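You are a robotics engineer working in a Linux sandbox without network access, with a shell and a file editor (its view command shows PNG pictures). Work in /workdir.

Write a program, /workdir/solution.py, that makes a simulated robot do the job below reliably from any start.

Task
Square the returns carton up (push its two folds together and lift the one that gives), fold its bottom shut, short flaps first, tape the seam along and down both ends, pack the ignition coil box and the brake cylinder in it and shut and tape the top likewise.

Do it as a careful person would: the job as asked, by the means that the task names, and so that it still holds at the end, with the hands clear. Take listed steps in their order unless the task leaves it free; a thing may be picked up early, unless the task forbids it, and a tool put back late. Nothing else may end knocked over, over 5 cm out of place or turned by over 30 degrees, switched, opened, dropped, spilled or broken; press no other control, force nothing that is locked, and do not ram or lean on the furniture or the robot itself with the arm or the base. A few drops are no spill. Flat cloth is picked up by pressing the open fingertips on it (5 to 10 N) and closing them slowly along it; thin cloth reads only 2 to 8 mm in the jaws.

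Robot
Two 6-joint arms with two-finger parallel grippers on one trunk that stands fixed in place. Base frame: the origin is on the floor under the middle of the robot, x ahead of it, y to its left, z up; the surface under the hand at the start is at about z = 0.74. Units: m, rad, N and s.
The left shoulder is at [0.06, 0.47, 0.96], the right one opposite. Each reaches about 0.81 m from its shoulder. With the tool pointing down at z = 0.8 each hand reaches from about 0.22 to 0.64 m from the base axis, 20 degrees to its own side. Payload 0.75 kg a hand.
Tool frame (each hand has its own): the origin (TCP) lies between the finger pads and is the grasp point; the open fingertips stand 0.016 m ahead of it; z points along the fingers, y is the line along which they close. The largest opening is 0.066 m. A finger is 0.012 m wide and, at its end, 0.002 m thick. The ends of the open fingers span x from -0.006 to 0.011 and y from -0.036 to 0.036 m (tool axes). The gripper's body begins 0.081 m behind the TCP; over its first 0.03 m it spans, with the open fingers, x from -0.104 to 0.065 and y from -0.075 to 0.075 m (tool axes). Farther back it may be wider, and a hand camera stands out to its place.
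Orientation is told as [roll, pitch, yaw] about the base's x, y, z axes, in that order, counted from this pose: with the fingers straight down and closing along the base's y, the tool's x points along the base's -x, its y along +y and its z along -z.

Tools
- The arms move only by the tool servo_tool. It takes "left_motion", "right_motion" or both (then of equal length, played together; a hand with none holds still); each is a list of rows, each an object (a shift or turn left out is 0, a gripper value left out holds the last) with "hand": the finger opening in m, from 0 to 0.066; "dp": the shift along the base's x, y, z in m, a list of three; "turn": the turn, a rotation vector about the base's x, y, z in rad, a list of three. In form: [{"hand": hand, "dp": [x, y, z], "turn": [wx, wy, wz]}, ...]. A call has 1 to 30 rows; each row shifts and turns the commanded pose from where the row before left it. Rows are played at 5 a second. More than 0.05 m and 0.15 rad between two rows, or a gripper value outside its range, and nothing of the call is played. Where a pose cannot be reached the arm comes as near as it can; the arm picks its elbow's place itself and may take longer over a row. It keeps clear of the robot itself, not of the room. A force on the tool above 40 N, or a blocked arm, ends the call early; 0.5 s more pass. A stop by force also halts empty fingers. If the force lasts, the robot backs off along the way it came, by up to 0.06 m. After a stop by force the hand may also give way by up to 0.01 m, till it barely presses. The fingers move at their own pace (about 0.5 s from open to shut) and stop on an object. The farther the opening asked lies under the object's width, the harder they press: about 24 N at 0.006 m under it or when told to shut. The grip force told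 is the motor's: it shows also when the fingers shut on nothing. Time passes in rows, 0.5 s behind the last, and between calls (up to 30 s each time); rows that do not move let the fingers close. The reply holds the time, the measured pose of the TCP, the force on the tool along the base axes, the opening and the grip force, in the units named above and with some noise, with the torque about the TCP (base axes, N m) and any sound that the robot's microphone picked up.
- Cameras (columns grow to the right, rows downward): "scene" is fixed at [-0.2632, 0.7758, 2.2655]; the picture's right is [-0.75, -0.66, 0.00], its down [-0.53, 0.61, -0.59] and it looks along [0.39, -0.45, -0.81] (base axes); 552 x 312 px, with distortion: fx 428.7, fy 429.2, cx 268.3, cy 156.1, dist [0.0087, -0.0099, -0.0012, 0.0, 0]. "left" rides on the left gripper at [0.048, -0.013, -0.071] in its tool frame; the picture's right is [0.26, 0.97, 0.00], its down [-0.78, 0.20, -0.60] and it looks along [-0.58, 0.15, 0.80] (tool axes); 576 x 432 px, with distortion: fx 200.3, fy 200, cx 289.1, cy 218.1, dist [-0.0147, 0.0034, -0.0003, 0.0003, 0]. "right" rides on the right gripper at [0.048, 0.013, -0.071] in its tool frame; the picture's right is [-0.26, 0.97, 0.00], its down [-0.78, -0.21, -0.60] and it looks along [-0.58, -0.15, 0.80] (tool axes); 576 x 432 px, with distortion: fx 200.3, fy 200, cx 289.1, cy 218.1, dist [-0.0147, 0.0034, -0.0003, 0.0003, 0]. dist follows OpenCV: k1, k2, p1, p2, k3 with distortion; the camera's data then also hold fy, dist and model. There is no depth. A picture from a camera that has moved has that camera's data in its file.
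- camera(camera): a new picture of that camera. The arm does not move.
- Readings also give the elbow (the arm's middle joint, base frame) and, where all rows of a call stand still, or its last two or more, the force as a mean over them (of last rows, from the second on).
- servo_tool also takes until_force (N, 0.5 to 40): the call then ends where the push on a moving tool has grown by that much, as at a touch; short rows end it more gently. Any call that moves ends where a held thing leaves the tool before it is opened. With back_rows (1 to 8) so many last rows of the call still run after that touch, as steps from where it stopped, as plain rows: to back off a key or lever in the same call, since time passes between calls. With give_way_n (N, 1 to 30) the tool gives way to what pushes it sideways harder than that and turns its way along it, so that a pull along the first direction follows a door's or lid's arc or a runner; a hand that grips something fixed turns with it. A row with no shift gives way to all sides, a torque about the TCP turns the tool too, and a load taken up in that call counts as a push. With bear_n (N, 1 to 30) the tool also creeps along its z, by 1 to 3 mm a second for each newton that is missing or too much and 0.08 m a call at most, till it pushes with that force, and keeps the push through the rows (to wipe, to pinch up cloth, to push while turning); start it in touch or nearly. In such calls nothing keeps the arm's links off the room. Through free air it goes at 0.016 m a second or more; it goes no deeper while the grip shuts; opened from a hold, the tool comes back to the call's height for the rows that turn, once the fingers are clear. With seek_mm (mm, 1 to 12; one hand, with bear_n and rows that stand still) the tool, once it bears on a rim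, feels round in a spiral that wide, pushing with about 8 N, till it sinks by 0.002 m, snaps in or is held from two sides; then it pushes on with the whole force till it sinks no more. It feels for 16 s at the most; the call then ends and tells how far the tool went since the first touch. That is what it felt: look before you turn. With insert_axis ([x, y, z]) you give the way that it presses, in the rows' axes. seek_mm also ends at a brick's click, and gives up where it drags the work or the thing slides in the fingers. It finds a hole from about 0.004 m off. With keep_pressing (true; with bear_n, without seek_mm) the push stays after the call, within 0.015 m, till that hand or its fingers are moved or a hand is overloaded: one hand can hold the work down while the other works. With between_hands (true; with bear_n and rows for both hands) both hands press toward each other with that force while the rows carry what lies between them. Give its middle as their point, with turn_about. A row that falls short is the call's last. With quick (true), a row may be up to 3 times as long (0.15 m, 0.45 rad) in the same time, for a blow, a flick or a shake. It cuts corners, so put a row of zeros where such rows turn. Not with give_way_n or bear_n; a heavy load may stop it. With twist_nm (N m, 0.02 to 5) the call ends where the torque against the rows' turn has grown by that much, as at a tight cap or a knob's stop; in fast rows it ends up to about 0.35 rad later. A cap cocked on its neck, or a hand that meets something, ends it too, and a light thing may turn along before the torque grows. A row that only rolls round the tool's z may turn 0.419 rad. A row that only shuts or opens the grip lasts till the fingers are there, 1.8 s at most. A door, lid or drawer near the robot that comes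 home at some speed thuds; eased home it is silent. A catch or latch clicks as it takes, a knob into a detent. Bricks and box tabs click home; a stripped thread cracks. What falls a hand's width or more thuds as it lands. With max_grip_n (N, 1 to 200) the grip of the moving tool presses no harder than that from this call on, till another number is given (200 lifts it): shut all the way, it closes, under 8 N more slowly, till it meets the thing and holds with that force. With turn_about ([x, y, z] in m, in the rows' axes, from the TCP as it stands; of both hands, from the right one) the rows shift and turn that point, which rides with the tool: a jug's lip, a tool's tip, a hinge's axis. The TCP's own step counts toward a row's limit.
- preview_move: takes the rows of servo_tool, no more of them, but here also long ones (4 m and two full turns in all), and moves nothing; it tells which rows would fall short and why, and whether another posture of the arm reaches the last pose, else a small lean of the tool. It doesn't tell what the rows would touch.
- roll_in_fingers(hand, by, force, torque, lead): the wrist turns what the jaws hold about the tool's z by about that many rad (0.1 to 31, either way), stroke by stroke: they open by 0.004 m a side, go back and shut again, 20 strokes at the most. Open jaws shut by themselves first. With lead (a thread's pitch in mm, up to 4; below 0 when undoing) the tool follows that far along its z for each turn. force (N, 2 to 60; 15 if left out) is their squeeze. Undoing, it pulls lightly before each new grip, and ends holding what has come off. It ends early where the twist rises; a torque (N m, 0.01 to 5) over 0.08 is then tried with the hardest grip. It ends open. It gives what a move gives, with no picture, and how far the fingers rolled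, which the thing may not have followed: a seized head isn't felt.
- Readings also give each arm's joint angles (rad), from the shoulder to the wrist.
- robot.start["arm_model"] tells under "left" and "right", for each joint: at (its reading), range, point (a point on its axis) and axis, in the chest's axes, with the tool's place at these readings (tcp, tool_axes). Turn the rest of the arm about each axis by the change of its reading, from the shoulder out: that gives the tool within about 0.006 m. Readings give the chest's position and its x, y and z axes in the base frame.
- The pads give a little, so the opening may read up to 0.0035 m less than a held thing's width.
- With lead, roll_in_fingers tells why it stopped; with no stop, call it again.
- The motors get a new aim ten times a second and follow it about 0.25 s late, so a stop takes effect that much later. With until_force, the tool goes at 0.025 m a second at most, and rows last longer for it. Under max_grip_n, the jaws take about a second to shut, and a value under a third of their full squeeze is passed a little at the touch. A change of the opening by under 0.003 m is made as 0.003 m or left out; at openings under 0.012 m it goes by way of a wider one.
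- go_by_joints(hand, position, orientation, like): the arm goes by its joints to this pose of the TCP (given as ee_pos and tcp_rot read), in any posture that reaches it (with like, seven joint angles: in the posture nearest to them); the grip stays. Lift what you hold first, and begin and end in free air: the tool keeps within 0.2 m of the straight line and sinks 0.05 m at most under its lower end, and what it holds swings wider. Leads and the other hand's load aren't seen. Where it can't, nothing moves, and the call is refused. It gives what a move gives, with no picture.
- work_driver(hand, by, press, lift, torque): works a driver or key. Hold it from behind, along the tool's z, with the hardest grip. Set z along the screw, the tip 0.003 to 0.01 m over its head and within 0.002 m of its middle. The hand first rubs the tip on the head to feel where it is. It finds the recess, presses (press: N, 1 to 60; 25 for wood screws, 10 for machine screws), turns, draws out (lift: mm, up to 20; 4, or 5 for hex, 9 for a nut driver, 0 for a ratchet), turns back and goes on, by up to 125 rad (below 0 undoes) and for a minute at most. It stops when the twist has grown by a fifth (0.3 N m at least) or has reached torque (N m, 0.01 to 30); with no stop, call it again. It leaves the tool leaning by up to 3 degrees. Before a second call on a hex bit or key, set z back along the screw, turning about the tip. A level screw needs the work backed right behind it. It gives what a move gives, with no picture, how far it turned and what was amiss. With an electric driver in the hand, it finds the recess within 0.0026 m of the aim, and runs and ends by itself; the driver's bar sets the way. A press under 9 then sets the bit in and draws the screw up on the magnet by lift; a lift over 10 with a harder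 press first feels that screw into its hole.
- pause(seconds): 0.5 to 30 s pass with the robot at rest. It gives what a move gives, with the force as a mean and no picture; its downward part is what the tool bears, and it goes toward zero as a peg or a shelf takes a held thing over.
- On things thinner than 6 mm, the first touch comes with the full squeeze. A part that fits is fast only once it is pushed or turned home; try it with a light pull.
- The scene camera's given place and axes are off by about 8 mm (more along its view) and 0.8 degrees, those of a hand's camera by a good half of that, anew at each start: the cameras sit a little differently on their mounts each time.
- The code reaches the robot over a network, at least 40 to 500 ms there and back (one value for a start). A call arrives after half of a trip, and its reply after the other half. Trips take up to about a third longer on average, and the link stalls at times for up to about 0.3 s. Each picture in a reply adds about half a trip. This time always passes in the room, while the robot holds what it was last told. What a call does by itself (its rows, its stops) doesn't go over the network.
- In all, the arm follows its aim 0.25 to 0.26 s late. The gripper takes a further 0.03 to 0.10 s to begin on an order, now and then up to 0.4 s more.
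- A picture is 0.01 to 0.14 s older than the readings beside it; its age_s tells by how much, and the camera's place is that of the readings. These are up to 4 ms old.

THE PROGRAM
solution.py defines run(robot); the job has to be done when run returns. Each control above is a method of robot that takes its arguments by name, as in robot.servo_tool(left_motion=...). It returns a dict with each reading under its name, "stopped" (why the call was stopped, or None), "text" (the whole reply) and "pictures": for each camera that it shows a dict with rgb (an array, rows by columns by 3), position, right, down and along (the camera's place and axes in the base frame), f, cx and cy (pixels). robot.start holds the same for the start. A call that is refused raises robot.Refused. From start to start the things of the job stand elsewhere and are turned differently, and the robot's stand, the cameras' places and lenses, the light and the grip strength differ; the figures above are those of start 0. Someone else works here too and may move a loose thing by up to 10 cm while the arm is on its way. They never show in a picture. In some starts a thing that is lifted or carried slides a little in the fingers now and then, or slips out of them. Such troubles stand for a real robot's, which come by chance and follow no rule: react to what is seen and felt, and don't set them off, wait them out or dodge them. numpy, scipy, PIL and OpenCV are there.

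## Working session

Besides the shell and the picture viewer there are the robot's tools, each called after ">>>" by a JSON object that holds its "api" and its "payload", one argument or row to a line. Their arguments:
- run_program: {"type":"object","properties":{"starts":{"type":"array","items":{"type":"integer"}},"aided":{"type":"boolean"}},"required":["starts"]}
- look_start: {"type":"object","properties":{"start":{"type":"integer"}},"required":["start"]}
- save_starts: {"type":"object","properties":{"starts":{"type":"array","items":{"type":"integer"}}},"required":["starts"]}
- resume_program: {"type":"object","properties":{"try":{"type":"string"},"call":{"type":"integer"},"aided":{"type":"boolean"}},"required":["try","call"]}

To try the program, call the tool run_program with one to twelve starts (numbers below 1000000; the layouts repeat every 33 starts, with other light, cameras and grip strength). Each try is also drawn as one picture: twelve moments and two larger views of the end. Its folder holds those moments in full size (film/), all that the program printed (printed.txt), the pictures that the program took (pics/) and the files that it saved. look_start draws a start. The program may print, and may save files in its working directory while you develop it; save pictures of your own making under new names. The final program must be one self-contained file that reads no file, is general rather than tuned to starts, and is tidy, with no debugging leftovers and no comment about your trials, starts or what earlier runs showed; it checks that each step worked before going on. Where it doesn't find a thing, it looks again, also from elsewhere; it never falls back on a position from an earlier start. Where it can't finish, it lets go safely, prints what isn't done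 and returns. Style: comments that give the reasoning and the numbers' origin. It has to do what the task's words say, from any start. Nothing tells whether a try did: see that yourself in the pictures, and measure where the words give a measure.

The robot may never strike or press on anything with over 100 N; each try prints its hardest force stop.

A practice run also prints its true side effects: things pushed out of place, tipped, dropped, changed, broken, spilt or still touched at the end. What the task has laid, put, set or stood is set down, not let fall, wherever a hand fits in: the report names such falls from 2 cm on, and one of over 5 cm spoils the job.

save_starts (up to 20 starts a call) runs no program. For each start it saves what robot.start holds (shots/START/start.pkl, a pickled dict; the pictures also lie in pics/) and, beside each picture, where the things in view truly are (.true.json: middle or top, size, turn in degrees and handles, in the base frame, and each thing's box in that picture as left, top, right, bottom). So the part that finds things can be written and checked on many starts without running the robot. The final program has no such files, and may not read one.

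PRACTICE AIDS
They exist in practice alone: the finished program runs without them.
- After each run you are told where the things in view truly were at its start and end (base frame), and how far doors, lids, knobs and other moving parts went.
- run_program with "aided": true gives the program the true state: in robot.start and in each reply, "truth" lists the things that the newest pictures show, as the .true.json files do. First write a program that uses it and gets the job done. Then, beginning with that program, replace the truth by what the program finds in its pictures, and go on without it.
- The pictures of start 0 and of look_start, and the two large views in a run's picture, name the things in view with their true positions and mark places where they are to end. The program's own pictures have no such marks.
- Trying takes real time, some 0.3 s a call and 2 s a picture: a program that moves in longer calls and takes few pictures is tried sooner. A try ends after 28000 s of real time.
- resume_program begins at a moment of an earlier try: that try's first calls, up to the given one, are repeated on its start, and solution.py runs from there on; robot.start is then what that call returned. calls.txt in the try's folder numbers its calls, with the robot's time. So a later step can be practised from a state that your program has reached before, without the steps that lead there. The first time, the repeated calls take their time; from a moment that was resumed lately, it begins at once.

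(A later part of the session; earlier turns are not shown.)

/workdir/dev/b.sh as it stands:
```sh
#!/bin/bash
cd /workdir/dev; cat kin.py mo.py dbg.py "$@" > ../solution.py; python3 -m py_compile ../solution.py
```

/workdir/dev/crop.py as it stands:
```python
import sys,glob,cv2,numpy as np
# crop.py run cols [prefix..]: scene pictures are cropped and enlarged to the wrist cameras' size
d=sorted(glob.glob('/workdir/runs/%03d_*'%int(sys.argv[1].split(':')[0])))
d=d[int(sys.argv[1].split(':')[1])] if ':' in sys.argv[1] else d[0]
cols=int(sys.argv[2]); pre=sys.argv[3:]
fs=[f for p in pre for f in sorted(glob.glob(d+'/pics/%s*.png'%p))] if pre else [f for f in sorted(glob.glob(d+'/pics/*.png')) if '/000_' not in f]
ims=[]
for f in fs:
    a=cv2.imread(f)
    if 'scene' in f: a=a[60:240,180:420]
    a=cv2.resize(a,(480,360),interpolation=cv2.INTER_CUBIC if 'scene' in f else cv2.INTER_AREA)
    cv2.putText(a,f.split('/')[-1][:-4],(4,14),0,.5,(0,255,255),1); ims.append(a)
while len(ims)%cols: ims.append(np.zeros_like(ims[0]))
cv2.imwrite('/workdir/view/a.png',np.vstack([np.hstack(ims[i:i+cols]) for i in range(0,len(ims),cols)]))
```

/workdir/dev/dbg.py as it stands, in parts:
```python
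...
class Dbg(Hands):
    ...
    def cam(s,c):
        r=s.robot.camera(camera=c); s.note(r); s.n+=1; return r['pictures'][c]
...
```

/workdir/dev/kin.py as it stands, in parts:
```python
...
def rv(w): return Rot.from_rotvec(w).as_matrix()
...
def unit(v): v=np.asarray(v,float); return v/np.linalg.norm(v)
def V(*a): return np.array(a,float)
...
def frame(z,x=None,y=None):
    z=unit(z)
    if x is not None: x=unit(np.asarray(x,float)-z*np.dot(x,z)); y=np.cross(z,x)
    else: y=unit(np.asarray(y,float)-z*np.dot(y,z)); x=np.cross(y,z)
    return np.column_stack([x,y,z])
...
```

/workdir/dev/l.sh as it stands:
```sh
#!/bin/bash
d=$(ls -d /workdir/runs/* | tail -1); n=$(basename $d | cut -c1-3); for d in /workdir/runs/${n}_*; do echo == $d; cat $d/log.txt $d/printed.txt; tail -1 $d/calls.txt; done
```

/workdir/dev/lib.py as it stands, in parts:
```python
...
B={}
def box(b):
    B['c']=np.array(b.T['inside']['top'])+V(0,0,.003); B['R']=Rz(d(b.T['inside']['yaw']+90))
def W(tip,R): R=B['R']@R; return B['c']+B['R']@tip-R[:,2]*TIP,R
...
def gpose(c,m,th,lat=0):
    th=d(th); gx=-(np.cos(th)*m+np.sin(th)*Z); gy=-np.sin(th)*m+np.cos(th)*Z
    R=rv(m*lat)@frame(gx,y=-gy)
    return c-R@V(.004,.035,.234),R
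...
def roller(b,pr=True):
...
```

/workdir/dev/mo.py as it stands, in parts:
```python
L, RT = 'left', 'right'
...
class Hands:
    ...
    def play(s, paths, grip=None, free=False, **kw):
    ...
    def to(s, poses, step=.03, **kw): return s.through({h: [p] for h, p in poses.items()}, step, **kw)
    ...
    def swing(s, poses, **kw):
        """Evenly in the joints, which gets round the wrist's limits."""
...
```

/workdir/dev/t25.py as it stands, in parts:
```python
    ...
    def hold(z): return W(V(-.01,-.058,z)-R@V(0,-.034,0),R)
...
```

>>> {"api": "resume_program", "payload": {
  "try": "048_start0",
  "call": 194,
  "aided": true
}}

```text
start 0: the program ran to its end; ended at 313 s after 11 calls; force stops 0; side effects: returns back bottom is still touched; returns front bottom is still touched; returns gun is still touched; picture: runs/049_start0/film.png
truly, at the start (base frame, m): returns carton middle [0.352, -0.065, 0.742], turned -90.0 degrees; ignition coil box middle [0.461, 0.373, 0.767], turned -166.0 degrees; returns carton inside top [0.307, -0.065, 0.828], turned -90.0 degrees; brake cylinder middle [0.409, 0.245, 0.763], turned 80.0 degrees; returns carton left wall middle [0.352, -0.03, 0.749], turned to 2.0 degrees (shut 90.0, open 0.0); returns carton left bottom flap middle [0.262, -0.03, 0.749], turned to 0.0 degrees (shut 90.0, open 0.0); returns carton front bottom flap middle [0.258, -0.065, 0.742], turned to 0.0 degrees (shut 90.0, open 0.0); returns carton left top flap middle [0.442, -0.03, 0.749], turned to 0.0 degrees (shut 90.0, open 0.0); returns carton front top flap middle [0.446, -0.065, 0.742], turned to 0.0 degrees (shut 90.0, open 0.0); returns carton back wall middle [0.352, -0.235, 0.752], turned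 to 178.0 degrees (shut 90.0, open 0.0); returns carton back bottom flap middle [0.258, -0.235, 0.752], turned to 0.0 degrees (shut 90.0, open 0.0); returns carton back top flap middle [0.446, -0.235, 0.752], turned to 0.0 degrees (shut 90.0, open 0.0); carton leaflet middle [0.682, -0.15, 0.873], turned -90.0 degrees
truly, at the end (base frame, m): returns carton middle [0.254, -0.123, 0.876], turned -96.0 degrees; ignition coil box middle [0.461, 0.373, 0.767], turned -166.0 degrees; returns carton inside top [0.34, -0.131, 0.921], turned -96.0 degrees; brake cylinder middle [0.409, 0.245, 0.763], turned 80.0 degrees; returns carton left bottom flap middle [0.348, -0.054, 0.923], turned to 90.0 degrees (shut 90.0, open 0.0); returns carton front bottom flap middle [0.297, -0.127, 0.927], turned to 90.3 degrees (shut 90.0, open 0.0); returns carton back bottom flap middle [0.384, -0.138, 0.927], turned to 90.3 degrees (shut 90.0, open 0.0); returns carton left wall middle [0.353, -0.011, 0.876], turned to 89.0 degrees (shut 90.0, open 0.0); returns carton right bottom flap middle [0.333, -0.211, 0.923], turned to 90.0 degrees (shut 90.0, open 0.0); returns carton back wall middle [0.426, -0.143, 0.876], turned to 91.0 degrees (shut 90.0, open 0.0); red tape gun middle [0.349, -0.457, 1.088], turned 83.0 degrees; returns carton right wall middle [0.328, -0.254, 0.876], turned to 89.0 degrees (shut 90.0, open 0.0); returns carton left top flap middle [0.353, -0.011, 0.787], turned to -0.0 degrees (shut 90.0, open 0.0); returns carton front top flap middle [0.255, -0.123, 0.783], turned to 1.6 degrees (shut 90.0, open 0.0); returns carton right top flap middle [0.328, -0.254, 0.787], turned to 0.0 degrees (shut 90.0, open 0.0); carton leaflet middle [0.682, -0.15, 0.873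], turned -90.0 degrees
truly, parts that move: returns carton left wall turns from 90 (shut) to 0 (open) degrees: 2 at the start, 2 to 89 on the way, 89 at the end; returns carton left bottom flap turns from 90 (shut) to 0 (open) degrees: 0 at the start, 0 to 90 on the way, 90 at the end; returns carton front bottom flap turns from 90 (shut) to 0 (open) degrees: 0 at the start, 0 to 90.3 on the way, 90.3 at the end; returns carton left top flap turns from 90 (shut) to 0 (open) degrees: 0 at the start, 0 to 0 on the way, -0 at the end; returns carton front top flap turns from 90 (shut) to 0 (open) degrees: 0 at the start, -1.1 to 1.6 on the way, 1.6 at the end; returns carton back wall turns from 90 (shut) to 0 (open) degrees: 178 at the start, 91 to 178 on the way, 91 at the end; returns carton back bottom flap turns from 90 (shut) to 0 (open) degrees: 0 at the start, 0 to 90.3 on the way, 90.3 at the end; returns carton back top flap turns from 90 (shut) to 0 (open) degrees: 0 at the start, -0.5 to 10.3 on the way, -0.5 at the end
```

```bash
cd /workdir && dev/l.sh | sed 's/ b:l90,r90//'; python3 dev/crop.py 49 3 $(ls runs/049*/pics | grep png | tail -6 | cut -c1-3)
```

```text
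== /workdir/runs/049_start0
#3 t305 R(333,-262,1182) e-3,11,-12 r2 F-6,-2,-11 w22 c[.34,-.131,.921] y-6 W89,f90,b90 t:l0,r0,f2
     roller [-5. -3. 56.] th 114 lat 1 blade [-28.  57.]
#6 t308 R(334,-311,1213) e-2,12,-11 r2 F-4,0,-10 w22 c[.34,-.131,.921] y-6 W89,f90,b90 t:l0,r0,f2
     roller [  2. -52.  86.] th 114 lat 1 blade [-77.  87.]
  NOTE ['heard: snap']
#8 t313 R(352,-482,1183) e-3,11,-10 r2 F-6,2,-11 w22 c[.34,-.131,.921] y-6 W89,f90,b90 t:l0,r0,f2
     roller [  43. -222.   54.] th 113 lat 0 blade [-247.   55.]
205 312.9 s camera
```

View /workdir/view/a.png

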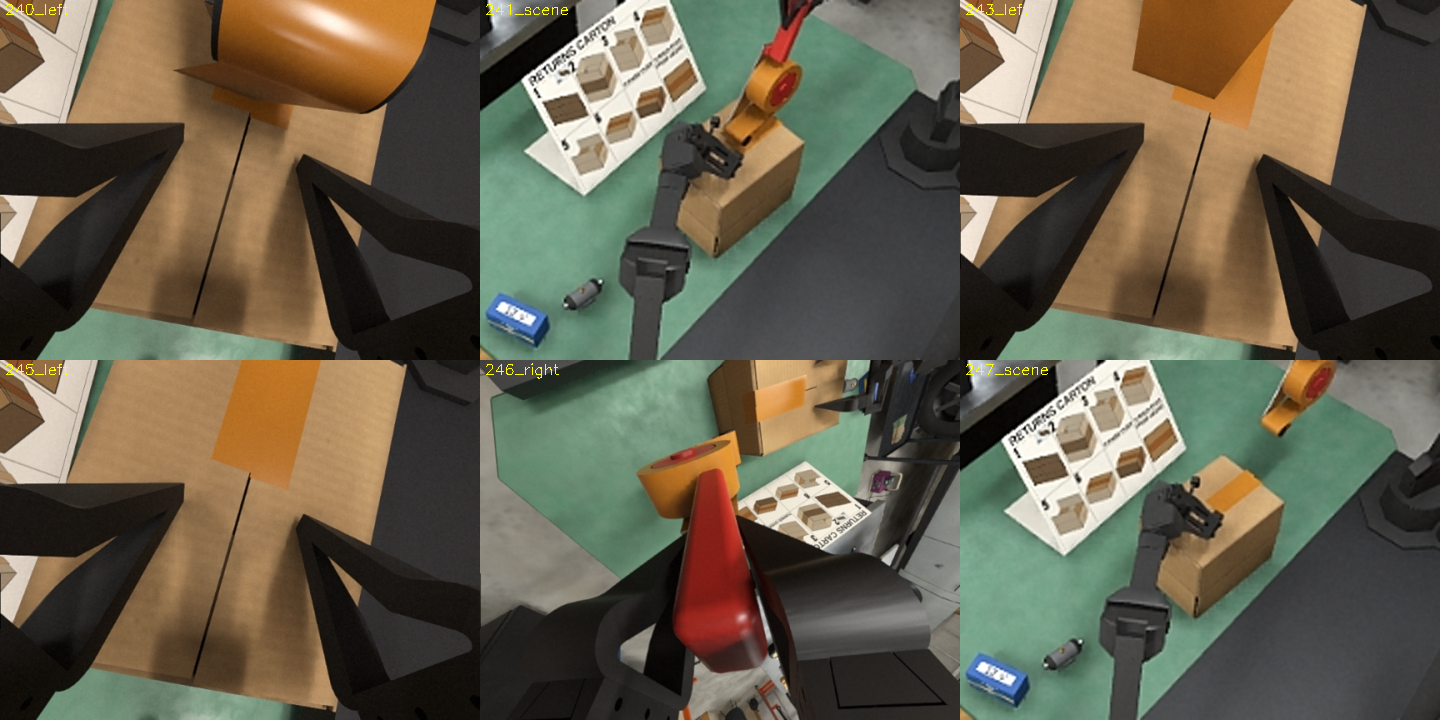

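```bash
cd /workdir && python3 - <<'EOF'
import cv2,numpy as np
d='runs/049_start0/pics/'
a=cv2.imread(d+'246_right.png')[0:130,260:440]; a=cv2.resize(a,None,fx=4,fy=4,interpolation=cv2.INTER_CUBIC)
b=cv2.imread(d+'240_left.png')[0:173,180:420]; b=cv2.resize(b,(720,520),interpolation=cv2.INTER_CUBIC)
cv2.imwrite('view/a.png',np.hstack([a,b]))
EOF
```

```text
(no output)
```

View /workdir/view/a.png

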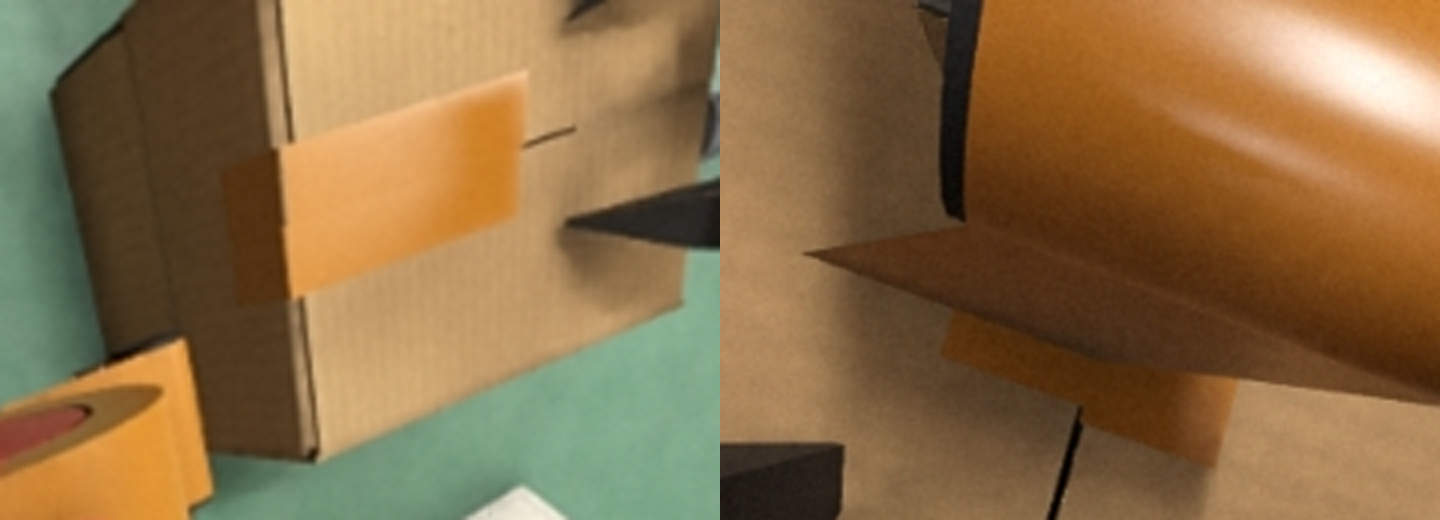

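```bash
cd /workdir
cat >> dev/lib.py <<'EOF'
def rot_about_roller(b,dth,shift=V(0,0,0),n=3):
    p,R=b.aim[RT]; r=p+R@V(.004,.035,.234); ax=B['R']@V(1,0,0); o=[]
    for k in range(1,n+1):
        Q=rv(ax*d(dth)*k/n); o.append((r+shift*k/n+Q@(p-r),Q@R))
    return o
EOF
cat > dev/t28.py <<'EOF'
def run(robot):
    b=Dbg(robot); b.cam('scene'); box(b); b.cam(RT)
    m=B['R']@V(0,1,0)
    def G(y,z,th=112): return gpose(B['c']+B['R']@V(-.008,y,z),m,th)
    def by(dy,dz,ax,n=6,step=.004):
        b.by({RT:m*dy+Z*dz},step=step,bear_n=n,insert_axis=unit(ax).tolist(),keep_pressing=True); roller(b)
    b.to({RT:G(-.17,.0)},free=True); b.to({RT:G(-.14,-.03)},free=True); roller(b)
    b.hold([RT],12,bear_n=4,insert_axis=m.tolist(),keep_pressing=True); roller(b)
    for i in range(2): by(0,.02,m,4)
    b.by({RT:-m*.01+Z*.01},step=.004); roller(b)
    b.by({RT:Z*.015},step=.004); o=roller(b)
    b.by({RT:m*(-.112-o[1])},step=.004); roller(b)
    b.play({RT:rot_about_roller(b,-12)}); roller(b)
    by(0,-.004,-Z,6,.0004)
    for i in range(2): by(.02,0,-Z,6)
    b.cam(L)
    for i in range(7):
        b.play({RT:rot_about_roller(b,5,m*.008,4)},bear_n=6,insert_axis=[0,0,-1],keep_pressing=True); roller(b)
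        if 'snap' in b.r['text']: break
    b.cam(L); b.by({RT:(0,-.02,.06)},step=.006); b.cam(L); b.cam(RT)
EOF
dev/b.sh lib.py t28.py
```

```text
(no output)
```

>>> {"api": "resume_program", "payload": {
  "try": "048_start0",
  "call": 178,
  "aided": true
}}

```text
start 0: the program ran to its end; ended at 315 s after 26 calls; force stops 0; side effects: returns back bottom is still touched; returns front bottom is still touched; returns gun is still touched; picture: runs/050_start0/film.png
truly, at the start (base frame, m): returns carton middle [0.352, -0.065, 0.742], turned -90.0 degrees; ignition coil box middle [0.461, 0.373, 0.767], turned -166.0 degrees; returns carton inside top [0.307, -0.065, 0.828], turned -90.0 degrees; brake cylinder middle [0.409, 0.245, 0.763], turned 80.0 degrees; returns carton left wall middle [0.352, -0.03, 0.749], turned to 2.0 degrees (shut 90.0, open 0.0); returns carton left bottom flap middle [0.262, -0.03, 0.749], turned to 0.0 degrees (shut 90.0, open 0.0); returns carton front bottom flap middle [0.258, -0.065, 0.742], turned to 0.0 degrees (shut 90.0, open 0.0); returns carton left top flap middle [0.442, -0.03, 0.749], turned to 0.0 degrees (shut 90.0, open 0.0); returns carton front top flap middle [0.446, -0.065, 0.742], turned to 0.0 degrees (shut 90.0, open 0.0); returns carton back wall middle [0.352, -0.235, 0.752], turned to 178.0 degrees (shut 90.0, open 0.0); returns carton back bottom flap middle [0.258, -0.235, 0.752], turned to 0.0 degrees (shut 90.0, open 0.0); returns carton back top flap middle [0.446, -0.235, 0.752], turned to 0.0 degrees (shut 90.0, open 0.0); carton leaflet middle [0.682, -0.15, 0.873], turned -90.0 degrees
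truly, at the end (base frame, m): returns carton middle [0.254, -0.123, 0.876], turned -96.0 degrees; ignition coil box middle [0.461, 0.373, 0.767], turned -166.0 degrees; returns carton inside top [0.34, -0.131, 0.921], turned -96.0 degrees; brake cylinder middle [0.409, 0.245, 0.763], turned 80.0 degrees; returns carton left bottom flap middle [0.348, -0.055, 0.923], turned to 90.0 degrees (shut 90.0, open 0.0); returns carton front bottom flap middle [0.297, -0.127, 0.927], turned to 90.3 degrees (shut 90.0, open 0.0); returns carton back bottom flap middle [0.384, -0.139, 0.927], turned to 90.3 degrees (shut 90.0, open 0.0); returns carton left wall middle [0.353, -0.012, 0.876], turned to 89.0 degrees (shut 90.0, open 0.0); returns carton right bottom flap middle [0.333, -0.211, 0.923], turned to 90.0 degrees (shut 90.0, open 0.0); returns carton back wall middle [0.427, -0.143, 0.876], turned to 91.0 degrees (shut 90.0, open 0.0); red tape gun middle [0.313, -0.286, 1.063], turned 86.0 degrees; returns carton right wall middle [0.328, -0.254, 0.876], turned to 89.0 degrees (shut 90.0, open 0.0); returns carton left top flap middle [0.353, -0.012, 0.787], turned to -0.0 degrees (shut 90.0, open 0.0); returns carton front top flap middle [0.255, -0.123, 0.783], turned to 1.6 degrees (shut 90.0, open 0.0); returns carton right top flap middle [0.328, -0.254, 0.787], turned to 0.0 degrees (shut 90.0, open 0.0); carton leaflet middle [0.682, -0.15, 0.873], turned -90.0 degrees
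truly, parts that move: returns carton left wall turns from 90 (shut) to 0 (open) degrees: 2 at the start, 2 to 89 on the way, 89 at the end; returns carton left bottom flap turns from 90 (shut) to 0 (open) degrees: 0 at the start, 0 to 90 on the way, 90 at the end; returns carton front bottom flap turns from 90 (shut) to 0 (open) degrees: 0 at the start, 0 to 90.3 on the way, 90.3 at the end; returns carton left top flap turns from 90 (shut) to 0 (open) degrees: 0 at the start, 0 to 0 on the way, -0 at the end; returns carton front top flap turns from 90 (shut) to 0 (open) degrees: 0 at the start, -1.1 to 1.6 on the way, 1.6 at the end; returns carton back wall turns from 90 (shut) to 0 (open) degrees: 178 at the start, 91 to 178 on the way, 91 at the end; returns carton back bottom flap turns from 90 (shut) to 0 (open) degrees: 0 at the start, 0 to 90.3 on the way, 90.3 at the end; returns carton back top flap turns from 90 (shut) to 0 (open) degrees: 0 at the start, -0.5 to 10.3 on the way, -0.5 at the end
```

```bash
cd /workdir && dev/l.sh | sed 's/ c\[.*//'; python3 dev/crop.py 50 4 $(ls runs/050*/pics | grep png | tail -4 | cut -c1-3)
```

```text
== /workdir/runs/050_start0
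#3 t282 R(306,-421,1132) e1,-2,5 r1 F6,1,0 w22
#4 t283 R(308,-393,1099) e-1,-4,1 r1 F4,-2,0 w22
     roller [   1. -138.  -29.] th 113 lat -3 blade [-164.  -27.]
#5 t286 R(308,-384,1098) e-1,6,0 r1 F1,-3,-2 w22
     roller [   1. -139.  -36.] th 110 lat -3 blade [-164.  -34.]
#6 t288 R(310,-379,1115) e1,10,-3 r1 F-5,-1,-10 w22
     roller [   1. -139.  -22.] th 109 lat -3 blade [-164.  -19.]
#7 t290 R(311,-373,1135) e2,16,-3 r1 F-5,-4,-10 w23
     roller [  -1. -138.   -4.] th 107 lat -2 blade [-164.   -1.]
#8 t291 R(310,-380,1146) e2,19,-2 r0 F-4,0,-10 w23
     roller [  -2. -143.    8.] th 108 lat -2 blade [-169.   11.]
#9 t293 R(309,-380,1161) e1,19,-2 r0 F-5,-1,-10 w23
     roller [  -3. -144.   23.] th 108 lat -2 blade [-169.   26.]
#10 t295 R(313,-348,1160) e2,19,-3 r0 F-4,-2,-9 w23
     roller [  -5. -112.   22.] th 108 lat -2 blade [-137.   26.]
#11 t296 R(318,-302,1182) e2,21,-2 r0 F-6,-2,-9 w22
     roller [ -7. -89.  31.] th 102 lat -2 blade [-114.   37.]
  NOTE ['heard: rip']
#12 t299 R(317,-302,1166) e1,21,-13 r1 F6,2,8 w22
     roller [ -7. -85.  17.] th 103 lat -2 blade [-110.   23.]
  NOTE ['heard: rip']
#13 t300 R(320,-282,1162) e3,21,-18 r2 F-1,-2,3 w22
     roller [-10. -53.  17.] th 106 lat -1 blade [-78.  21.]
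  NOTE ['heard: rip']
#14 t302 R(321,-262,1153) e1,21,-27 r2 F-3,-4,2 w23
     roller [-14. -17.  17.] th 110 lat -0 blade [-43.  19.]
  NOTE ['heard: rip']
#16 t303 R(320,-275,1143) e1,19,-29 r1 F6,2,6 w23
     roller [-12. -13.  18.] th 115 lat -0 blade [-39.  18.]
#17 t305 R(319,-287,1135) e2,18,-28 r1 F4,0,6 w22
     roller [-12. -15.  17.] th 118 lat -0 blade [-40.  16.]
#18 t306 R(319,-298,1126) e2,17,-26 r1 F4,-2,6 w22
     roller [-12. -15.  18.] th 121 lat 0 blade [-40.  16.]
#19 t308 R(318,-305,1116) e3,18,-25 r1 F5,-1,4 w22
     roller [-10. -11.  18.] th 125 lat 0 blade [-36.  14.]
#20 t309 R(317,-313,1103) e2,18,-24 r1 F5,-1,3 w22
     roller [-9. -6. 18.] th 129 lat -0 blade [-31.  12.]
#21 t310 R(316,-318,1094) e1,19,-18 r1 F2,-3,6 w22
     roller [-8. -1. 21.] th 133 lat -0 blade [-25.  13.]
#22 t312 R(318,-325,1090) e4,17,-6 r2 F0,-6,13 w22
     roller [-9. -2. 27.] th 135 lat 1 blade [-26.  19.]
#24 t315 R(315,-344,1139) e2,18,-17 r0 F-6,1,-10 w22
204 314.7 s camera
```

View /workdir/view/a.png

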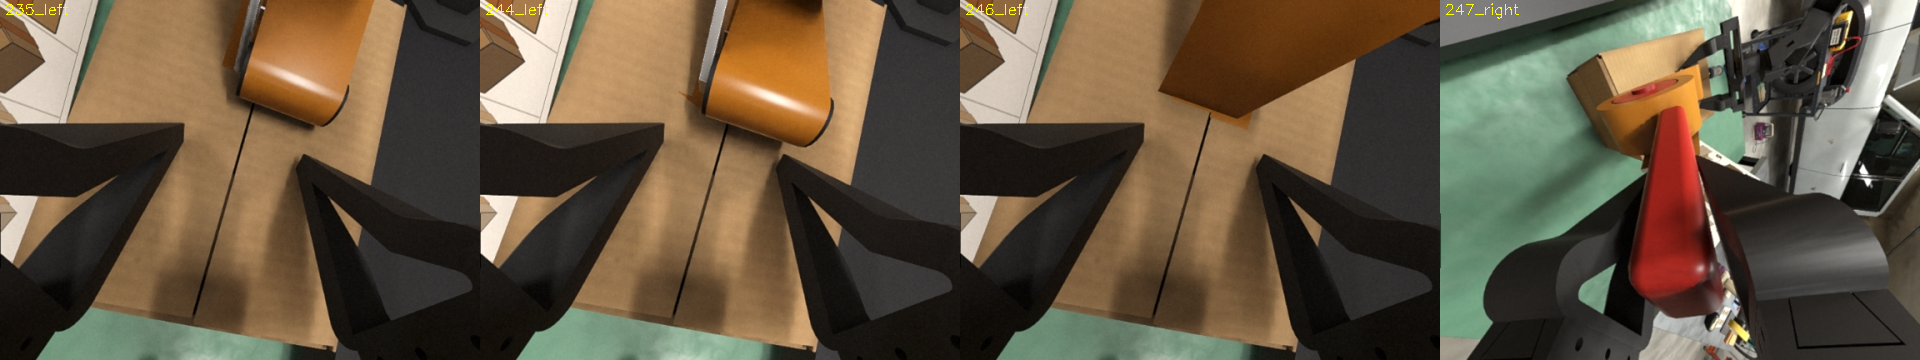

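```bash
cd /workdir
cat > dev/t28.py <<'EOF'
def run(robot):
    b=Dbg(robot); b.cam('scene'); box(b); b.cam(RT)
    m=B['R']@V(0,1,0)
    def by(dy,dz,ax,n=6,step=.004,dx=0):
        b.by({RT:m*dy+Z*dz+V(dx,0,0)},step=step,bear_n=n,insert_axis=unit(ax).tolist(),keep_pressing=True); roller(b)
    b.by({L:(0,.03,.04)},step=.01,free=True)
    R=frame(V(.55,-.45,-.7),x=V(-1,1,0)*.5+Z)
    b.swing({L:W(V(-.062,.06,.05),R)},grip={L:0},free=True); b.to({L:W(V(-.062,.06,.012),R)},step=.008)
    b.hold([L],10,bear_n=10,insert_axis=[0,0,-1],keep_pressing=True)
    b.play({RT:rot_about_roller(b,-8,V(0,0,0),4)},bear_n=6,insert_axis=[0,0,-1],keep_pressing=True); o=roller(b)
    while o[1]<.105:
        by(min(.04,.115-o[1]),0,-Z,6,.006,dx=-o[0]*.5); o=roller(b,False)
    b.cam(L); b.cam('scene')
    b.by({RT:Z*.006}); roller(b)
    for i in range(3):
        b.by({RT:m*.018},step=.004); roller(b)
    b.cam(L); b.cam('scene')
    for i in range(6):
        b.by({RT:-Z*.01},step=.003); roller(b)
        if 'snap' in b.r['text']: break
    b.cam(L); b.cam('scene')
EOF
dev/b.sh lib.py t28.py
```

```text
(no output)
```

>>> {"api": "resume_program", "payload": {
  "try": "050_start0",
  "call": 193,
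  "aided": true
}}

```text
start 0: the program crashed; ended at 326 s after 13 calls; force stops 0; side effects: returns front bottom is still touched; returns gun is still touched; picture: runs/051_start0/film.png
truly, at the start (base frame, m): returns carton middle [0.352, -0.065, 0.742], turned -90.0 degrees; ignition coil box middle [0.461, 0.373, 0.767], turned -166.0 degrees; returns carton inside top [0.307, -0.065, 0.828], turned -90.0 degrees; brake cylinder middle [0.409, 0.245, 0.763], turned 80.0 degrees; returns carton left wall middle [0.352, -0.03, 0.749], turned to 2.0 degrees (shut 90.0, open 0.0); returns carton left bottom flap middle [0.262, -0.03, 0.749], turned to 0.0 degrees (shut 90.0, open 0.0); returns carton front bottom flap middle [0.258, -0.065, 0.742], turned to 0.0 degrees (shut 90.0, open 0.0); returns carton left top flap middle [0.442, -0.03, 0.749], turned to 0.0 degrees (shut 90.0, open 0.0); returns carton front top flap middle [0.446, -0.065, 0.742], turned to 0.0 degrees (shut 90.0, open 0.0); returns carton back wall middle [0.352, -0.235, 0.752], turned to 178.0 degrees (shut 90.0, open 0.0); returns carton back bottom flap middle [0.258, -0.235, 0.752], turned to 0.0 degrees (shut 90.0, open 0.0); returns carton back top flap middle [0.446, -0.235, 0.752], turned to 0.0 degrees (shut 90.0, open 0.0); carton leaflet middle [0.682, -0.15, 0.873], turned -90.0 degrees
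truly, at the end (base frame, m): returns carton middle [0.249, -0.121, 0.876], turned -95.0 degrees; ignition coil box middle [0.461, 0.373, 0.767], turned -166.0 degrees; returns carton inside top [0.336, -0.129, 0.921], turned -95.0 degrees; brake cylinder middle [0.409, 0.245, 0.763], turned 80.0 degrees; returns carton left bottom flap middle [0.342, -0.052, 0.923], turned to 90.0 degrees (shut 90.0, open 0.0); returns carton front bottom flap middle [0.292, -0.125, 0.927], turned to 90.3 degrees (shut 90.0, open 0.0); returns carton left wall middle [0.346, -0.009, 0.876], turned to 88.9 degrees (shut 90.0, open 0.0); red tape gun middle [0.336, -0.106, 1.065], turned 82.0 degrees; returns carton back bottom flap middle [0.379, -0.135, 0.927], turned to 90.2 degrees (shut 90.0, open 0.0); returns carton right bottom flap middle [0.329, -0.209, 0.923], turned to 90.0 degrees (shut 90.0, open 0.0); returns carton left top flap middle [0.346, -0.009, 0.786], turned to -0.0 degrees (shut 90.0, open 0.0); returns carton front top flap middle [0.252, -0.121, 0.783], turned to 3.7 degrees (shut 90.0, open 0.0); returns carton back wall middle [0.422, -0.139, 0.876], turned to 91.1 degrees (shut 90.0, open 0.0); returns carton right wall middle [0.325, -0.251, 0.876], turned to 88.9 degrees (shut 90.0, open 0.0); carton leaflet middle [0.682, -0.15, 0.873], turned -90.0 degrees
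truly, parts that move: returns carton left wall turns from 90 (shut) to 0 (open) degrees: 2 at the start, 2 to 88.9 on the way, 88.9 at the end; returns carton left bottom flap turns from 90 (shut) to 0 (open) degrees: 0 at the start, 0 to 90 on the way, 90 at the end; returns carton front bottom flap turns from 90 (shut) to 0 (open) degrees: 0 at the start, 0 to 90.3 on the way, 90.3 at the end; returns carton left top flap turns from 90 (shut) to 0 (open) degrees: 0 at the start, 0 to 0 on the way, -0 at the end; returns carton front top flap turns from 90 (shut) to 0 (open) degrees: 0 at the start, 0 to 6.4 on the way, 3.7 at the end; returns carton back wall turns from 90 (shut) to 0 (open) degrees: 178 at the start, 91.1 to 178 on the way, 91.1 at the end; returns carton back bottom flap turns from 90 (shut) to 0 (open) degrees: 0 at the start, 0 to 90.3 on the way, 90.2 at the end; returns carton back top flap turns from 90 (shut) to 0 (open) degrees: 0 at the start, -0.5 to 0 on the way, -0.5 at the end
Traceback (most recent call last):
  File "solution.py", line 236, in run
    b.by({RT:Z*.006}); roller(b)
    ~~~~^^^^^^^^^^^^^
  File "solution.py", line 126, in by
    def by(s, shifts, step=.03, **kw): return s.to({h: (s.aim[h][0] + V(*d), s.aim[h][1]) for h, d in shifts.items()}, step, **kw)
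                                              ~~~~^^^^^^^^^^^^^^^^^^^^^^^^^^^^^^^^^^^^^^^^^^^^^^^^^^^^^^^^^^^^^^^^^^^^^^^^^^^^^^^^
  File "solution.py", line 125, in to
    def to(s, poses, step=.03, **kw): return s.through({h: [p] for h, p in poses.items()}, step, **kw)
                                             ~~~~~~~~~^^^^^^^^^^^^^^^^^^^^^^^^^^^^^^^^^^^^^^^^^^^^^^^^
  File "solution.py", line 124, in through
    return s.play({h: p[1:] for h, p in paths.items()}, **kw)
           ~~~~~~^^^^^^^^^^^^^^^^^^^^^^^^^^^^^^^^^^^^^^^^^^^^
  File "solution.py", line 86, in play
    q1 = solve(h, pose, q)
  File "solution.py", line 59, in solve
    if not qs: raise Unreachable('%s hand at %s' % (h, np.round(pose[0], 3)))
               ^^^^^^^^^^^^^^^^^^^^^^^^^^^^^^^^^^^^^^^^^^^^^^^^^^^^^^^^^^^^^^
<run_path>.Unreachable: right hand at [ 0.343 -0.111  1.168]
```

```bash
cd /workdir && dev/l.sh | sed 's/ b:l.*//'; python3 dev/crop.py 51 3 $(ls runs/051*/pics | grep png | tail -6 | cut -c1-3)
```

```text
== /workdir/runs/051_start0
  NOTE ['heard: rip']
#3 t304 L(315,-76,947) e-22,-3,-33 r4 F7,-11,-1 w66 c[.331,-.128,.921] y-5 W88.9
#5 t314 L(270,-59,975) e-7,-2,-10 r2 F3,-9,-2 w0 c[.332,-.128,.921] y-5 W88.9
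#6 t316 L(273,-58,944) e-4,-1,-3 r1 F0,-1,4 w0 c[.332,-.128,.921] y-5 W88.9
#7 t318 L(276,-61,944) e-1,-4,-3 r2 F0,-2,12 w0 c[.336,-.129,.921] y-5 W88.9
#8 t320 R(326,-230,1164) e1,1,2 r2 F-4,-6,11 w23 c[.336,-.129,.921] y-5 W88.9
     roller [ -5. -10.  17.] th 104 lat -1 blade [-35.  22.]
  NOTE ['heard: rip']
#9 t322 R(332,-191,1165) e1,0,3 r2 F-4,-7,8 w23 c[.336,-.129,.921] y-5 W88.9
     roller [-5. 28. 18.] th 104 lat -0 blade [ 3. 23.]
  NOTE ['heard: rip']
#10 t324 R(339,-152,1164) e1,0,3 r2 F-5,-7,7 w23 c[.336,-.129,.921] y-5 W88.9
     roller [-2. 67. 17.] th 104 lat -0 blade [42. 22.]
  NOTE ['heard: rip']
#11 t326 R(344,-114,1164) e1,-2,2 r2 F-6,-10,7 w23 c[.336,-.129,.921] y-5 W88.9
     roller [ -0. 107.  18.] th 105 lat -0 blade [82. 23.]
Traceback (most recent call last):
  File "solution.py", line 236, in run
    b.by({RT:Z*.006}); roller(b)
    ~~~~^^^^^^^^^^^^^
  File "solution.py", line 126, in by
    def by(s, shifts, step=.03, **kw): return s.to({h: (s.aim[h][0] + V(*d), s.aim[h][1]) for h, d in shifts.items()}, step, **kw)
                                              ~~~~^^^^^^^^^^^^^^^^^^^^^^^^^^^^^^^^^^^^^^^^^^^^^^^^^^^^^^^^^^^^^^^^^^^^^^^^^^^^^^^^
  File "solution.py", line 125, in to
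    def to(s, poses, step=.03, **kw): return s.through({h: [p] for h, p in poses.items()}, step, **kw)
                                             ~~~~~~~~~^^^^^^^^^^^^^^^^^^^^^^^^^^^^^^^^^^^^^^^^^^^^^^^^
  File "solution.py", line 124, in through
    return s.play({h: p[1:] for h, p in paths.items()}, **kw)
           ~~~~~~^^^^^^^^^^^^^^^^^^^^^^^^^^^^^^^^^^^^^^^^^^^^
  File "solution.py", line 86, in play
    q1 = solve(h, pose, q)
  File "solution.py", line 59, in solve
    if not qs: raise Unreachable('%s hand at %s' % (h, np.round(pose[0], 3)))
               ^^^^^^^^^^^^^^^^^^^^^^^^^^^^^^^^^^^^^^^^^^^^^^^^^^^^^^^^^^^^^^
<run_path>.Unreachable: right hand at [ 0.343 -0.111  1.168]
206 325.7 s camera
```

View /workdir/view/a.png

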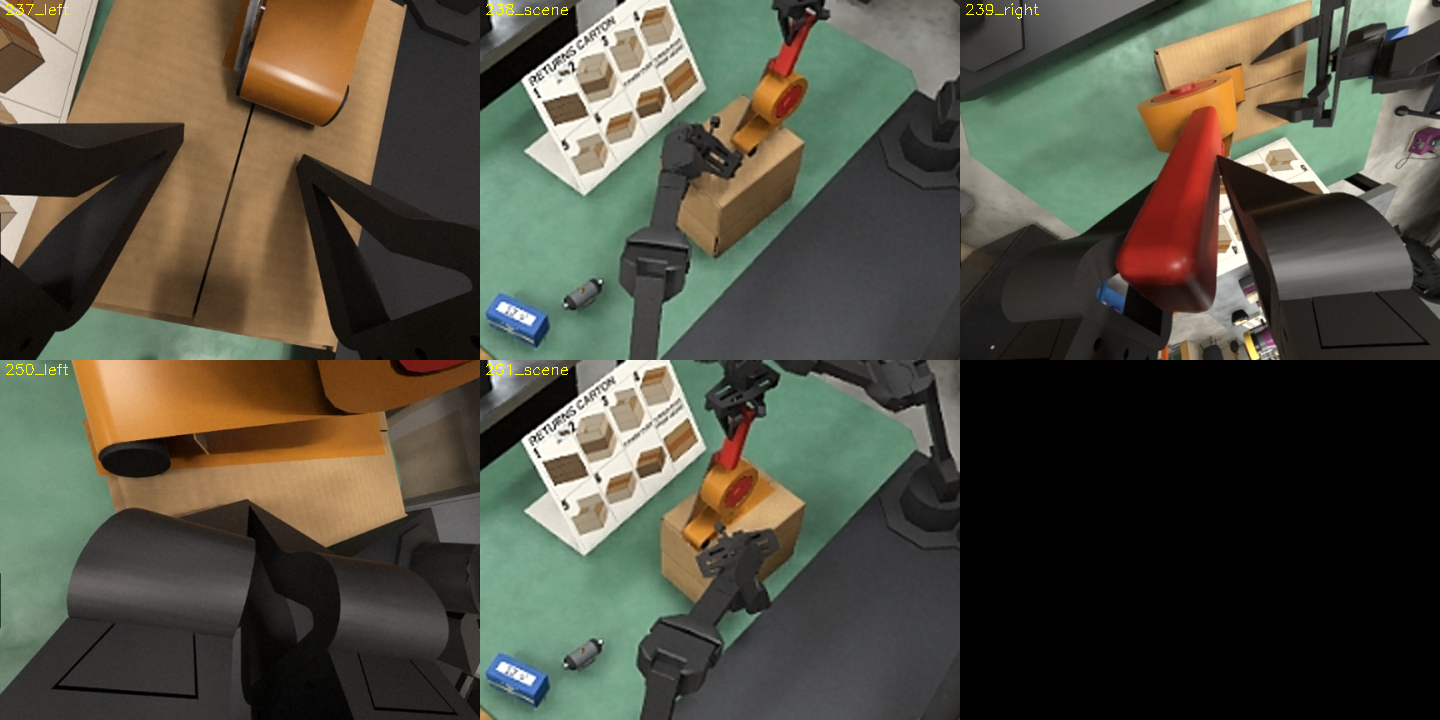

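```bash
cd /workdir && cat > dev/t28.py <<'EOF'
def run(robot):
    b=Dbg(robot); b.cam('scene'); box(b); b.cam(RT)
    m=B['R']@V(0,1,0)
    b.play({RT:rot_about_roller(b,14,m*.005,8)},bear_n=6,insert_axis=[0,0,-1],keep_pressing=True); o=roller(b)
    b.by({RT:Z*.012},step=.004); roller(b)
    for i in range(3):
        b.by({RT:m*.02},step=.004); roller(b)
    b.cam(L); b.cam('scene')
    for i in range(5):
        b.play({RT:rot_about_roller(b,1,m*.012,4)}); roller(b)
        if 'snap' in b.r['text']: break
    b.cam(L); b.cam('scene')
    b.by({RT:(0,-.05,.04)},step=.01); b.cam(L); b.cam('scene')
EOF
dev/b.sh lib.py t28.py
```

```text
(no output)
```

>>> {"api": "resume_program", "payload": {
  "try": "051_start0",
  "call": 206,
  "aided": true
}}

```text
start 0: the program ran to its end; ended at 344 s after 19 calls; force stops 0; side effects: returns front bottom is still touched; returns gun is still touched; picture: runs/052_start0/film.png
truly, at the start (base frame, m): returns carton middle [0.352, -0.065, 0.742], turned -90.0 degrees; ignition coil box middle [0.461, 0.373, 0.767], turned -166.0 degrees; returns carton inside top [0.307, -0.065, 0.828], turned -90.0 degrees; brake cylinder middle [0.409, 0.245, 0.763], turned 80.0 degrees; returns carton left wall middle [0.352, -0.03, 0.749], turned to 2.0 degrees (shut 90.0, open 0.0); returns carton left bottom flap middle [0.262, -0.03, 0.749], turned to 0.0 degrees (shut 90.0, open 0.0); returns carton front bottom flap middle [0.258, -0.065, 0.742], turned to 0.0 degrees (shut 90.0, open 0.0); returns carton left top flap middle [0.442, -0.03, 0.749], turned to 0.0 degrees (shut 90.0, open 0.0); returns carton front top flap middle [0.446, -0.065, 0.742], turned to 0.0 degrees (shut 90.0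, open 0.0); returns carton back wall middle [0.352, -0.235, 0.752], turned to 178.0 degrees (shut 90.0, open 0.0); returns carton back bottom flap middle [0.258, -0.235, 0.752], turned to 0.0 degrees (shut 90.0, open 0.0); returns carton back top flap middle [0.446, -0.235, 0.752], turned to 0.0 degrees (shut 90.0, open 0.0); carton leaflet middle [0.682, -0.15, 0.873], turned -90.0 degrees
truly, at the end (base frame, m): returns carton middle [0.25, -0.121, 0.876], turned -95.0 degrees; ignition coil box middle [0.461, 0.373, 0.767], turned -166.0 degrees; returns carton inside top [0.336, -0.128, 0.921], turned -95.0 degrees; brake cylinder middle [0.409, 0.245, 0.763], turned 80.0 degrees; returns carton left bottom flap middle [0.342, -0.051, 0.923], turned to 90.0 degrees (shut 90.0, open 0.0); returns carton front bottom flap middle [0.293, -0.125, 0.927], turned to 90.3 degrees (shut 90.0, open 0.0); returns carton left wall middle [0.347, -0.009, 0.876], turned to 88.9 degrees (shut 90.0, open 0.0); red tape gun middle [0.342, -0.083, 1.074], turned 93.0 degrees; returns carton back bottom flap middle [0.379, -0.135, 0.927], turned to 90.2 degrees (shut 90.0, open 0.0); returns carton right bottom flap middle [0.33, -0.208, 0.923], turned to 90.0 degrees (shut 90.0, open 0.0); returns carton left top flap middle [0.347, -0.009, 0.786], turned to -0.0 degrees (shut 90.0, open 0.0); returns carton front top flap middle [0.252, -0.121, 0.783], turned to 3.6 degrees (shut 90.0, open 0.0); returns carton back wall middle [0.422, -0.139, 0.876], turned to 91.1 degrees (shut 90.0, open 0.0); returns carton right wall middle [0.326, -0.251, 0.876], turned to 88.9 degrees (shut 90.0, open 0.0); carton leaflet middle [0.682, -0.15, 0.873], turned -90.0 degrees
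truly, parts that move: returns carton left wall turns from 90 (shut) to 0 (open) degrees: 2 at the start, 2 to 88.9 on the way, 88.9 at the end; returns carton left bottom flap turns from 90 (shut) to 0 (open) degrees: 0 at the start, 0 to 90 on the way, 90 at the end; returns carton front bottom flap turns from 90 (shut) to 0 (open) degrees: 0 at the start, 0 to 90.3 on the way, 90.3 at the end; returns carton left top flap turns from 90 (shut) to 0 (open) degrees: 0 at the start, 0 to 0 on the way, -0 at the end; returns carton front top flap turns from 90 (shut) to 0 (open) degrees: 0 at the start, 0 to 6.4 on the way, 3.6 at the end; returns carton back wall turns from 90 (shut) to 0 (open) degrees: 178 at the start, 91.1 to 178 on the way, 91.1 at the end; returns carton back bottom flap turns from 90 (shut) to 0 (open) degrees: 0 at the start, 0 to 90.2 on the way, 90.2 at the end; returns carton back top flap turns from 90 (shut) to 0 (open) degrees: 0 at the start, 0 to 0 on the way, 0 at the end
```

```bash
cd /workdir && dev/l.sh | sed 's/ b:l.*//'; python3 dev/crop.py 52 3 $(ls runs/052*/pics | grep png | tail -6 | cut -c1-3)
```

```text
== /workdir/runs/052_start0
#3 t328 R(342,-157,1140) e2,5,-3 r3 F6,5,6 w23 c[.336,-.129,.921] y-5 W88.9
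     roller [  1. 107.  18.] th 116 lat -0 blade [82. 18.]
#4 t330 R(343,-157,1144) e3,5,-12 r4 F-6,-6,-10 w23 c[.336,-.129,.921] y-5 W88.9
     roller [ -1. 102.  18.] th 114 lat 0 blade [77. 19.]
#5 t331 R(346,-139,1147) e4,3,-8 r4 F-6,-9,-7 w22 c[.336,-.129,.921] y-5 W88.9
     roller [  1. 115.  19.] th 113 lat 0 blade [90. 20.]
#6 t333 R(350,-121,1151) e6,1,-4 r3 F-6,-10,-2 w22 c[.336,-.129,.921] y-5 W88.9
     roller [  2. 122.  17.] th 110 lat 1 blade [97. 20.]
#7 t335 R(358,-108,1155) e12,-6,-1 r3 F-5,-13,3 w22 c[.336,-.126,.923] y-5 W88.9
     roller [  4. 124.  14.] th 107 lat 2 blade [98. 17.]
#10 t336 R(350,-89,1141) e4,5,-13 r4 F-6,-7,-8 w22 c[.336,-.128,.921] y-5 W88.9
     roller [-11. 148.   5.] th 109 lat 4 blade [123.   8.]
#11 t338 R(351,-80,1138) e5,6,-14 r4 F-8,-9,-11 w22 c[.336,-.128,.921] y-5 W88.9
     roller [-11. 159.   3.] th 109 lat 4 blade [134.   6.]
#12 t339 R(351,-72,1136) e3,5,-13 r5 F-7,-8,-10 w22 c[.336,-.128,.921] y-5 W88.9
     roller [-11. 172.   4.] th 110 lat 3 blade [146.   7.]
#13 t341 R(352,-62,1133) e3,7,-14 r4 F-3,-4,-6 w22 c[.336,-.128,.921] y-5 W88.9
     roller [-11. 184.   3.] th 111 lat 3 blade [159.   5.]
#14 t342 R(352,-55,1131) e3,6,-14 r5 F-6,-10,-10 w22 c[.336,-.128,.921] y-5 W88.9
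     roller [-11. 195.   3.] th 112 lat 3 blade [170.   5.]
#17 t344 R(355,-105,1168) e6,5,-17 r5 F2,2,-8 w22 c[.336,-.128,.921] y-5 W88.9
225 344.4 s camera
```

View /workdir/view/a.png

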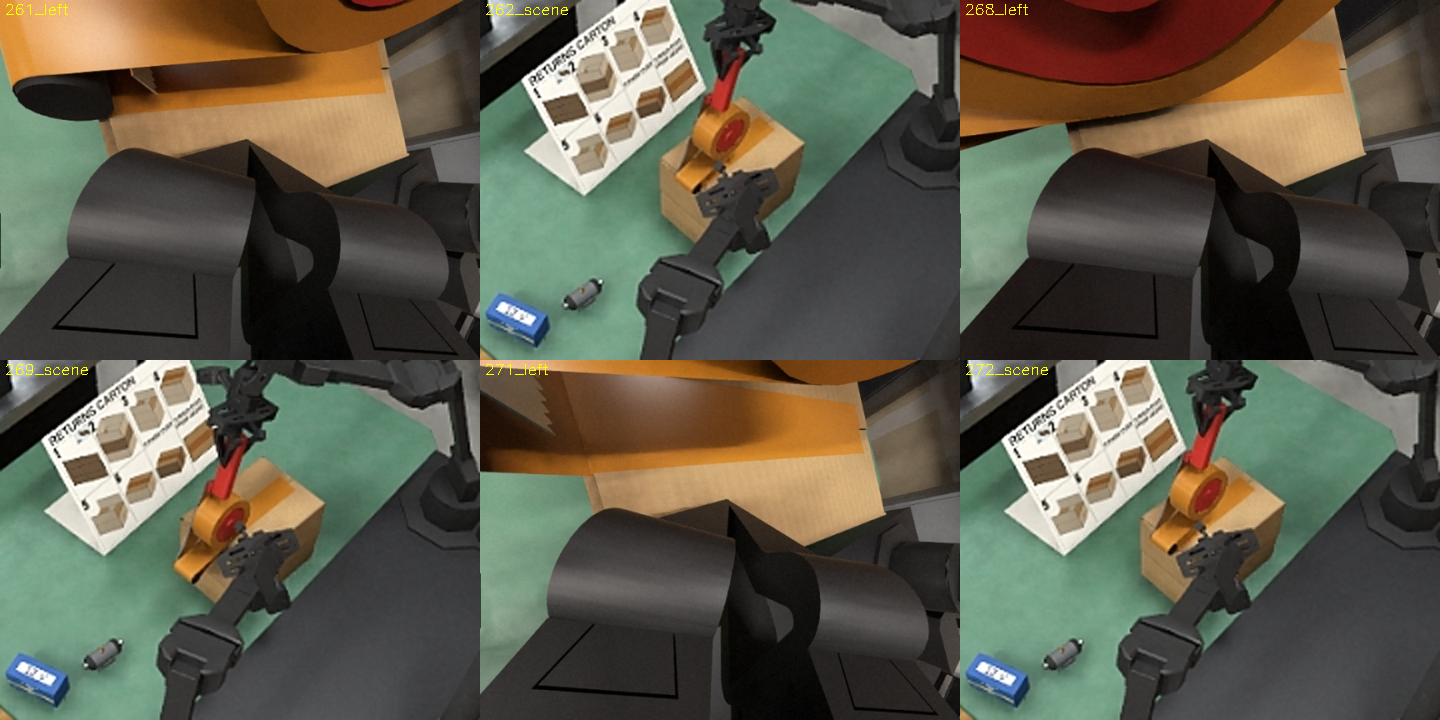

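```bash
cd /workdir && cat > dev/t28.py <<'EOF'
def run(robot):
    b=Dbg(robot); b.cam('scene'); box(b); b.cam(RT)
    m=B['R']@V(0,1,0)
    for i in range(6):
        b.play({RT:rot_about_roller(b,2,m*.012+Z*.002,4)}); roller(b)
        if 'snap' in b.r['text']: break
    b.cam('scene')
    b.by({RT:(0.01,-.03,.05)},step=.01); b.by({RT:(0.04,-.25,.0)},step=.02); b.cam(L); b.cam('scene')
    b.by({L:(0,0,.07)},step=.01)
    b.swing({L:W(V(0,.22,.0),frame(V(0,-1,-.1),x=Z))}); b.cam(L); b.cam('scene')
EOF
dev/b.sh lib.py t28.py; tail -8 runs/052*/calls.txt
```

```text
218 339.3 s servo_tool
219 340.6 s servo_tool
220 342.0 s servo_tool
221 342.1 s camera
222 342.2 s camera
223 344.2 s servo_tool
224 344.3 s camera
225 344.4 s camera
```

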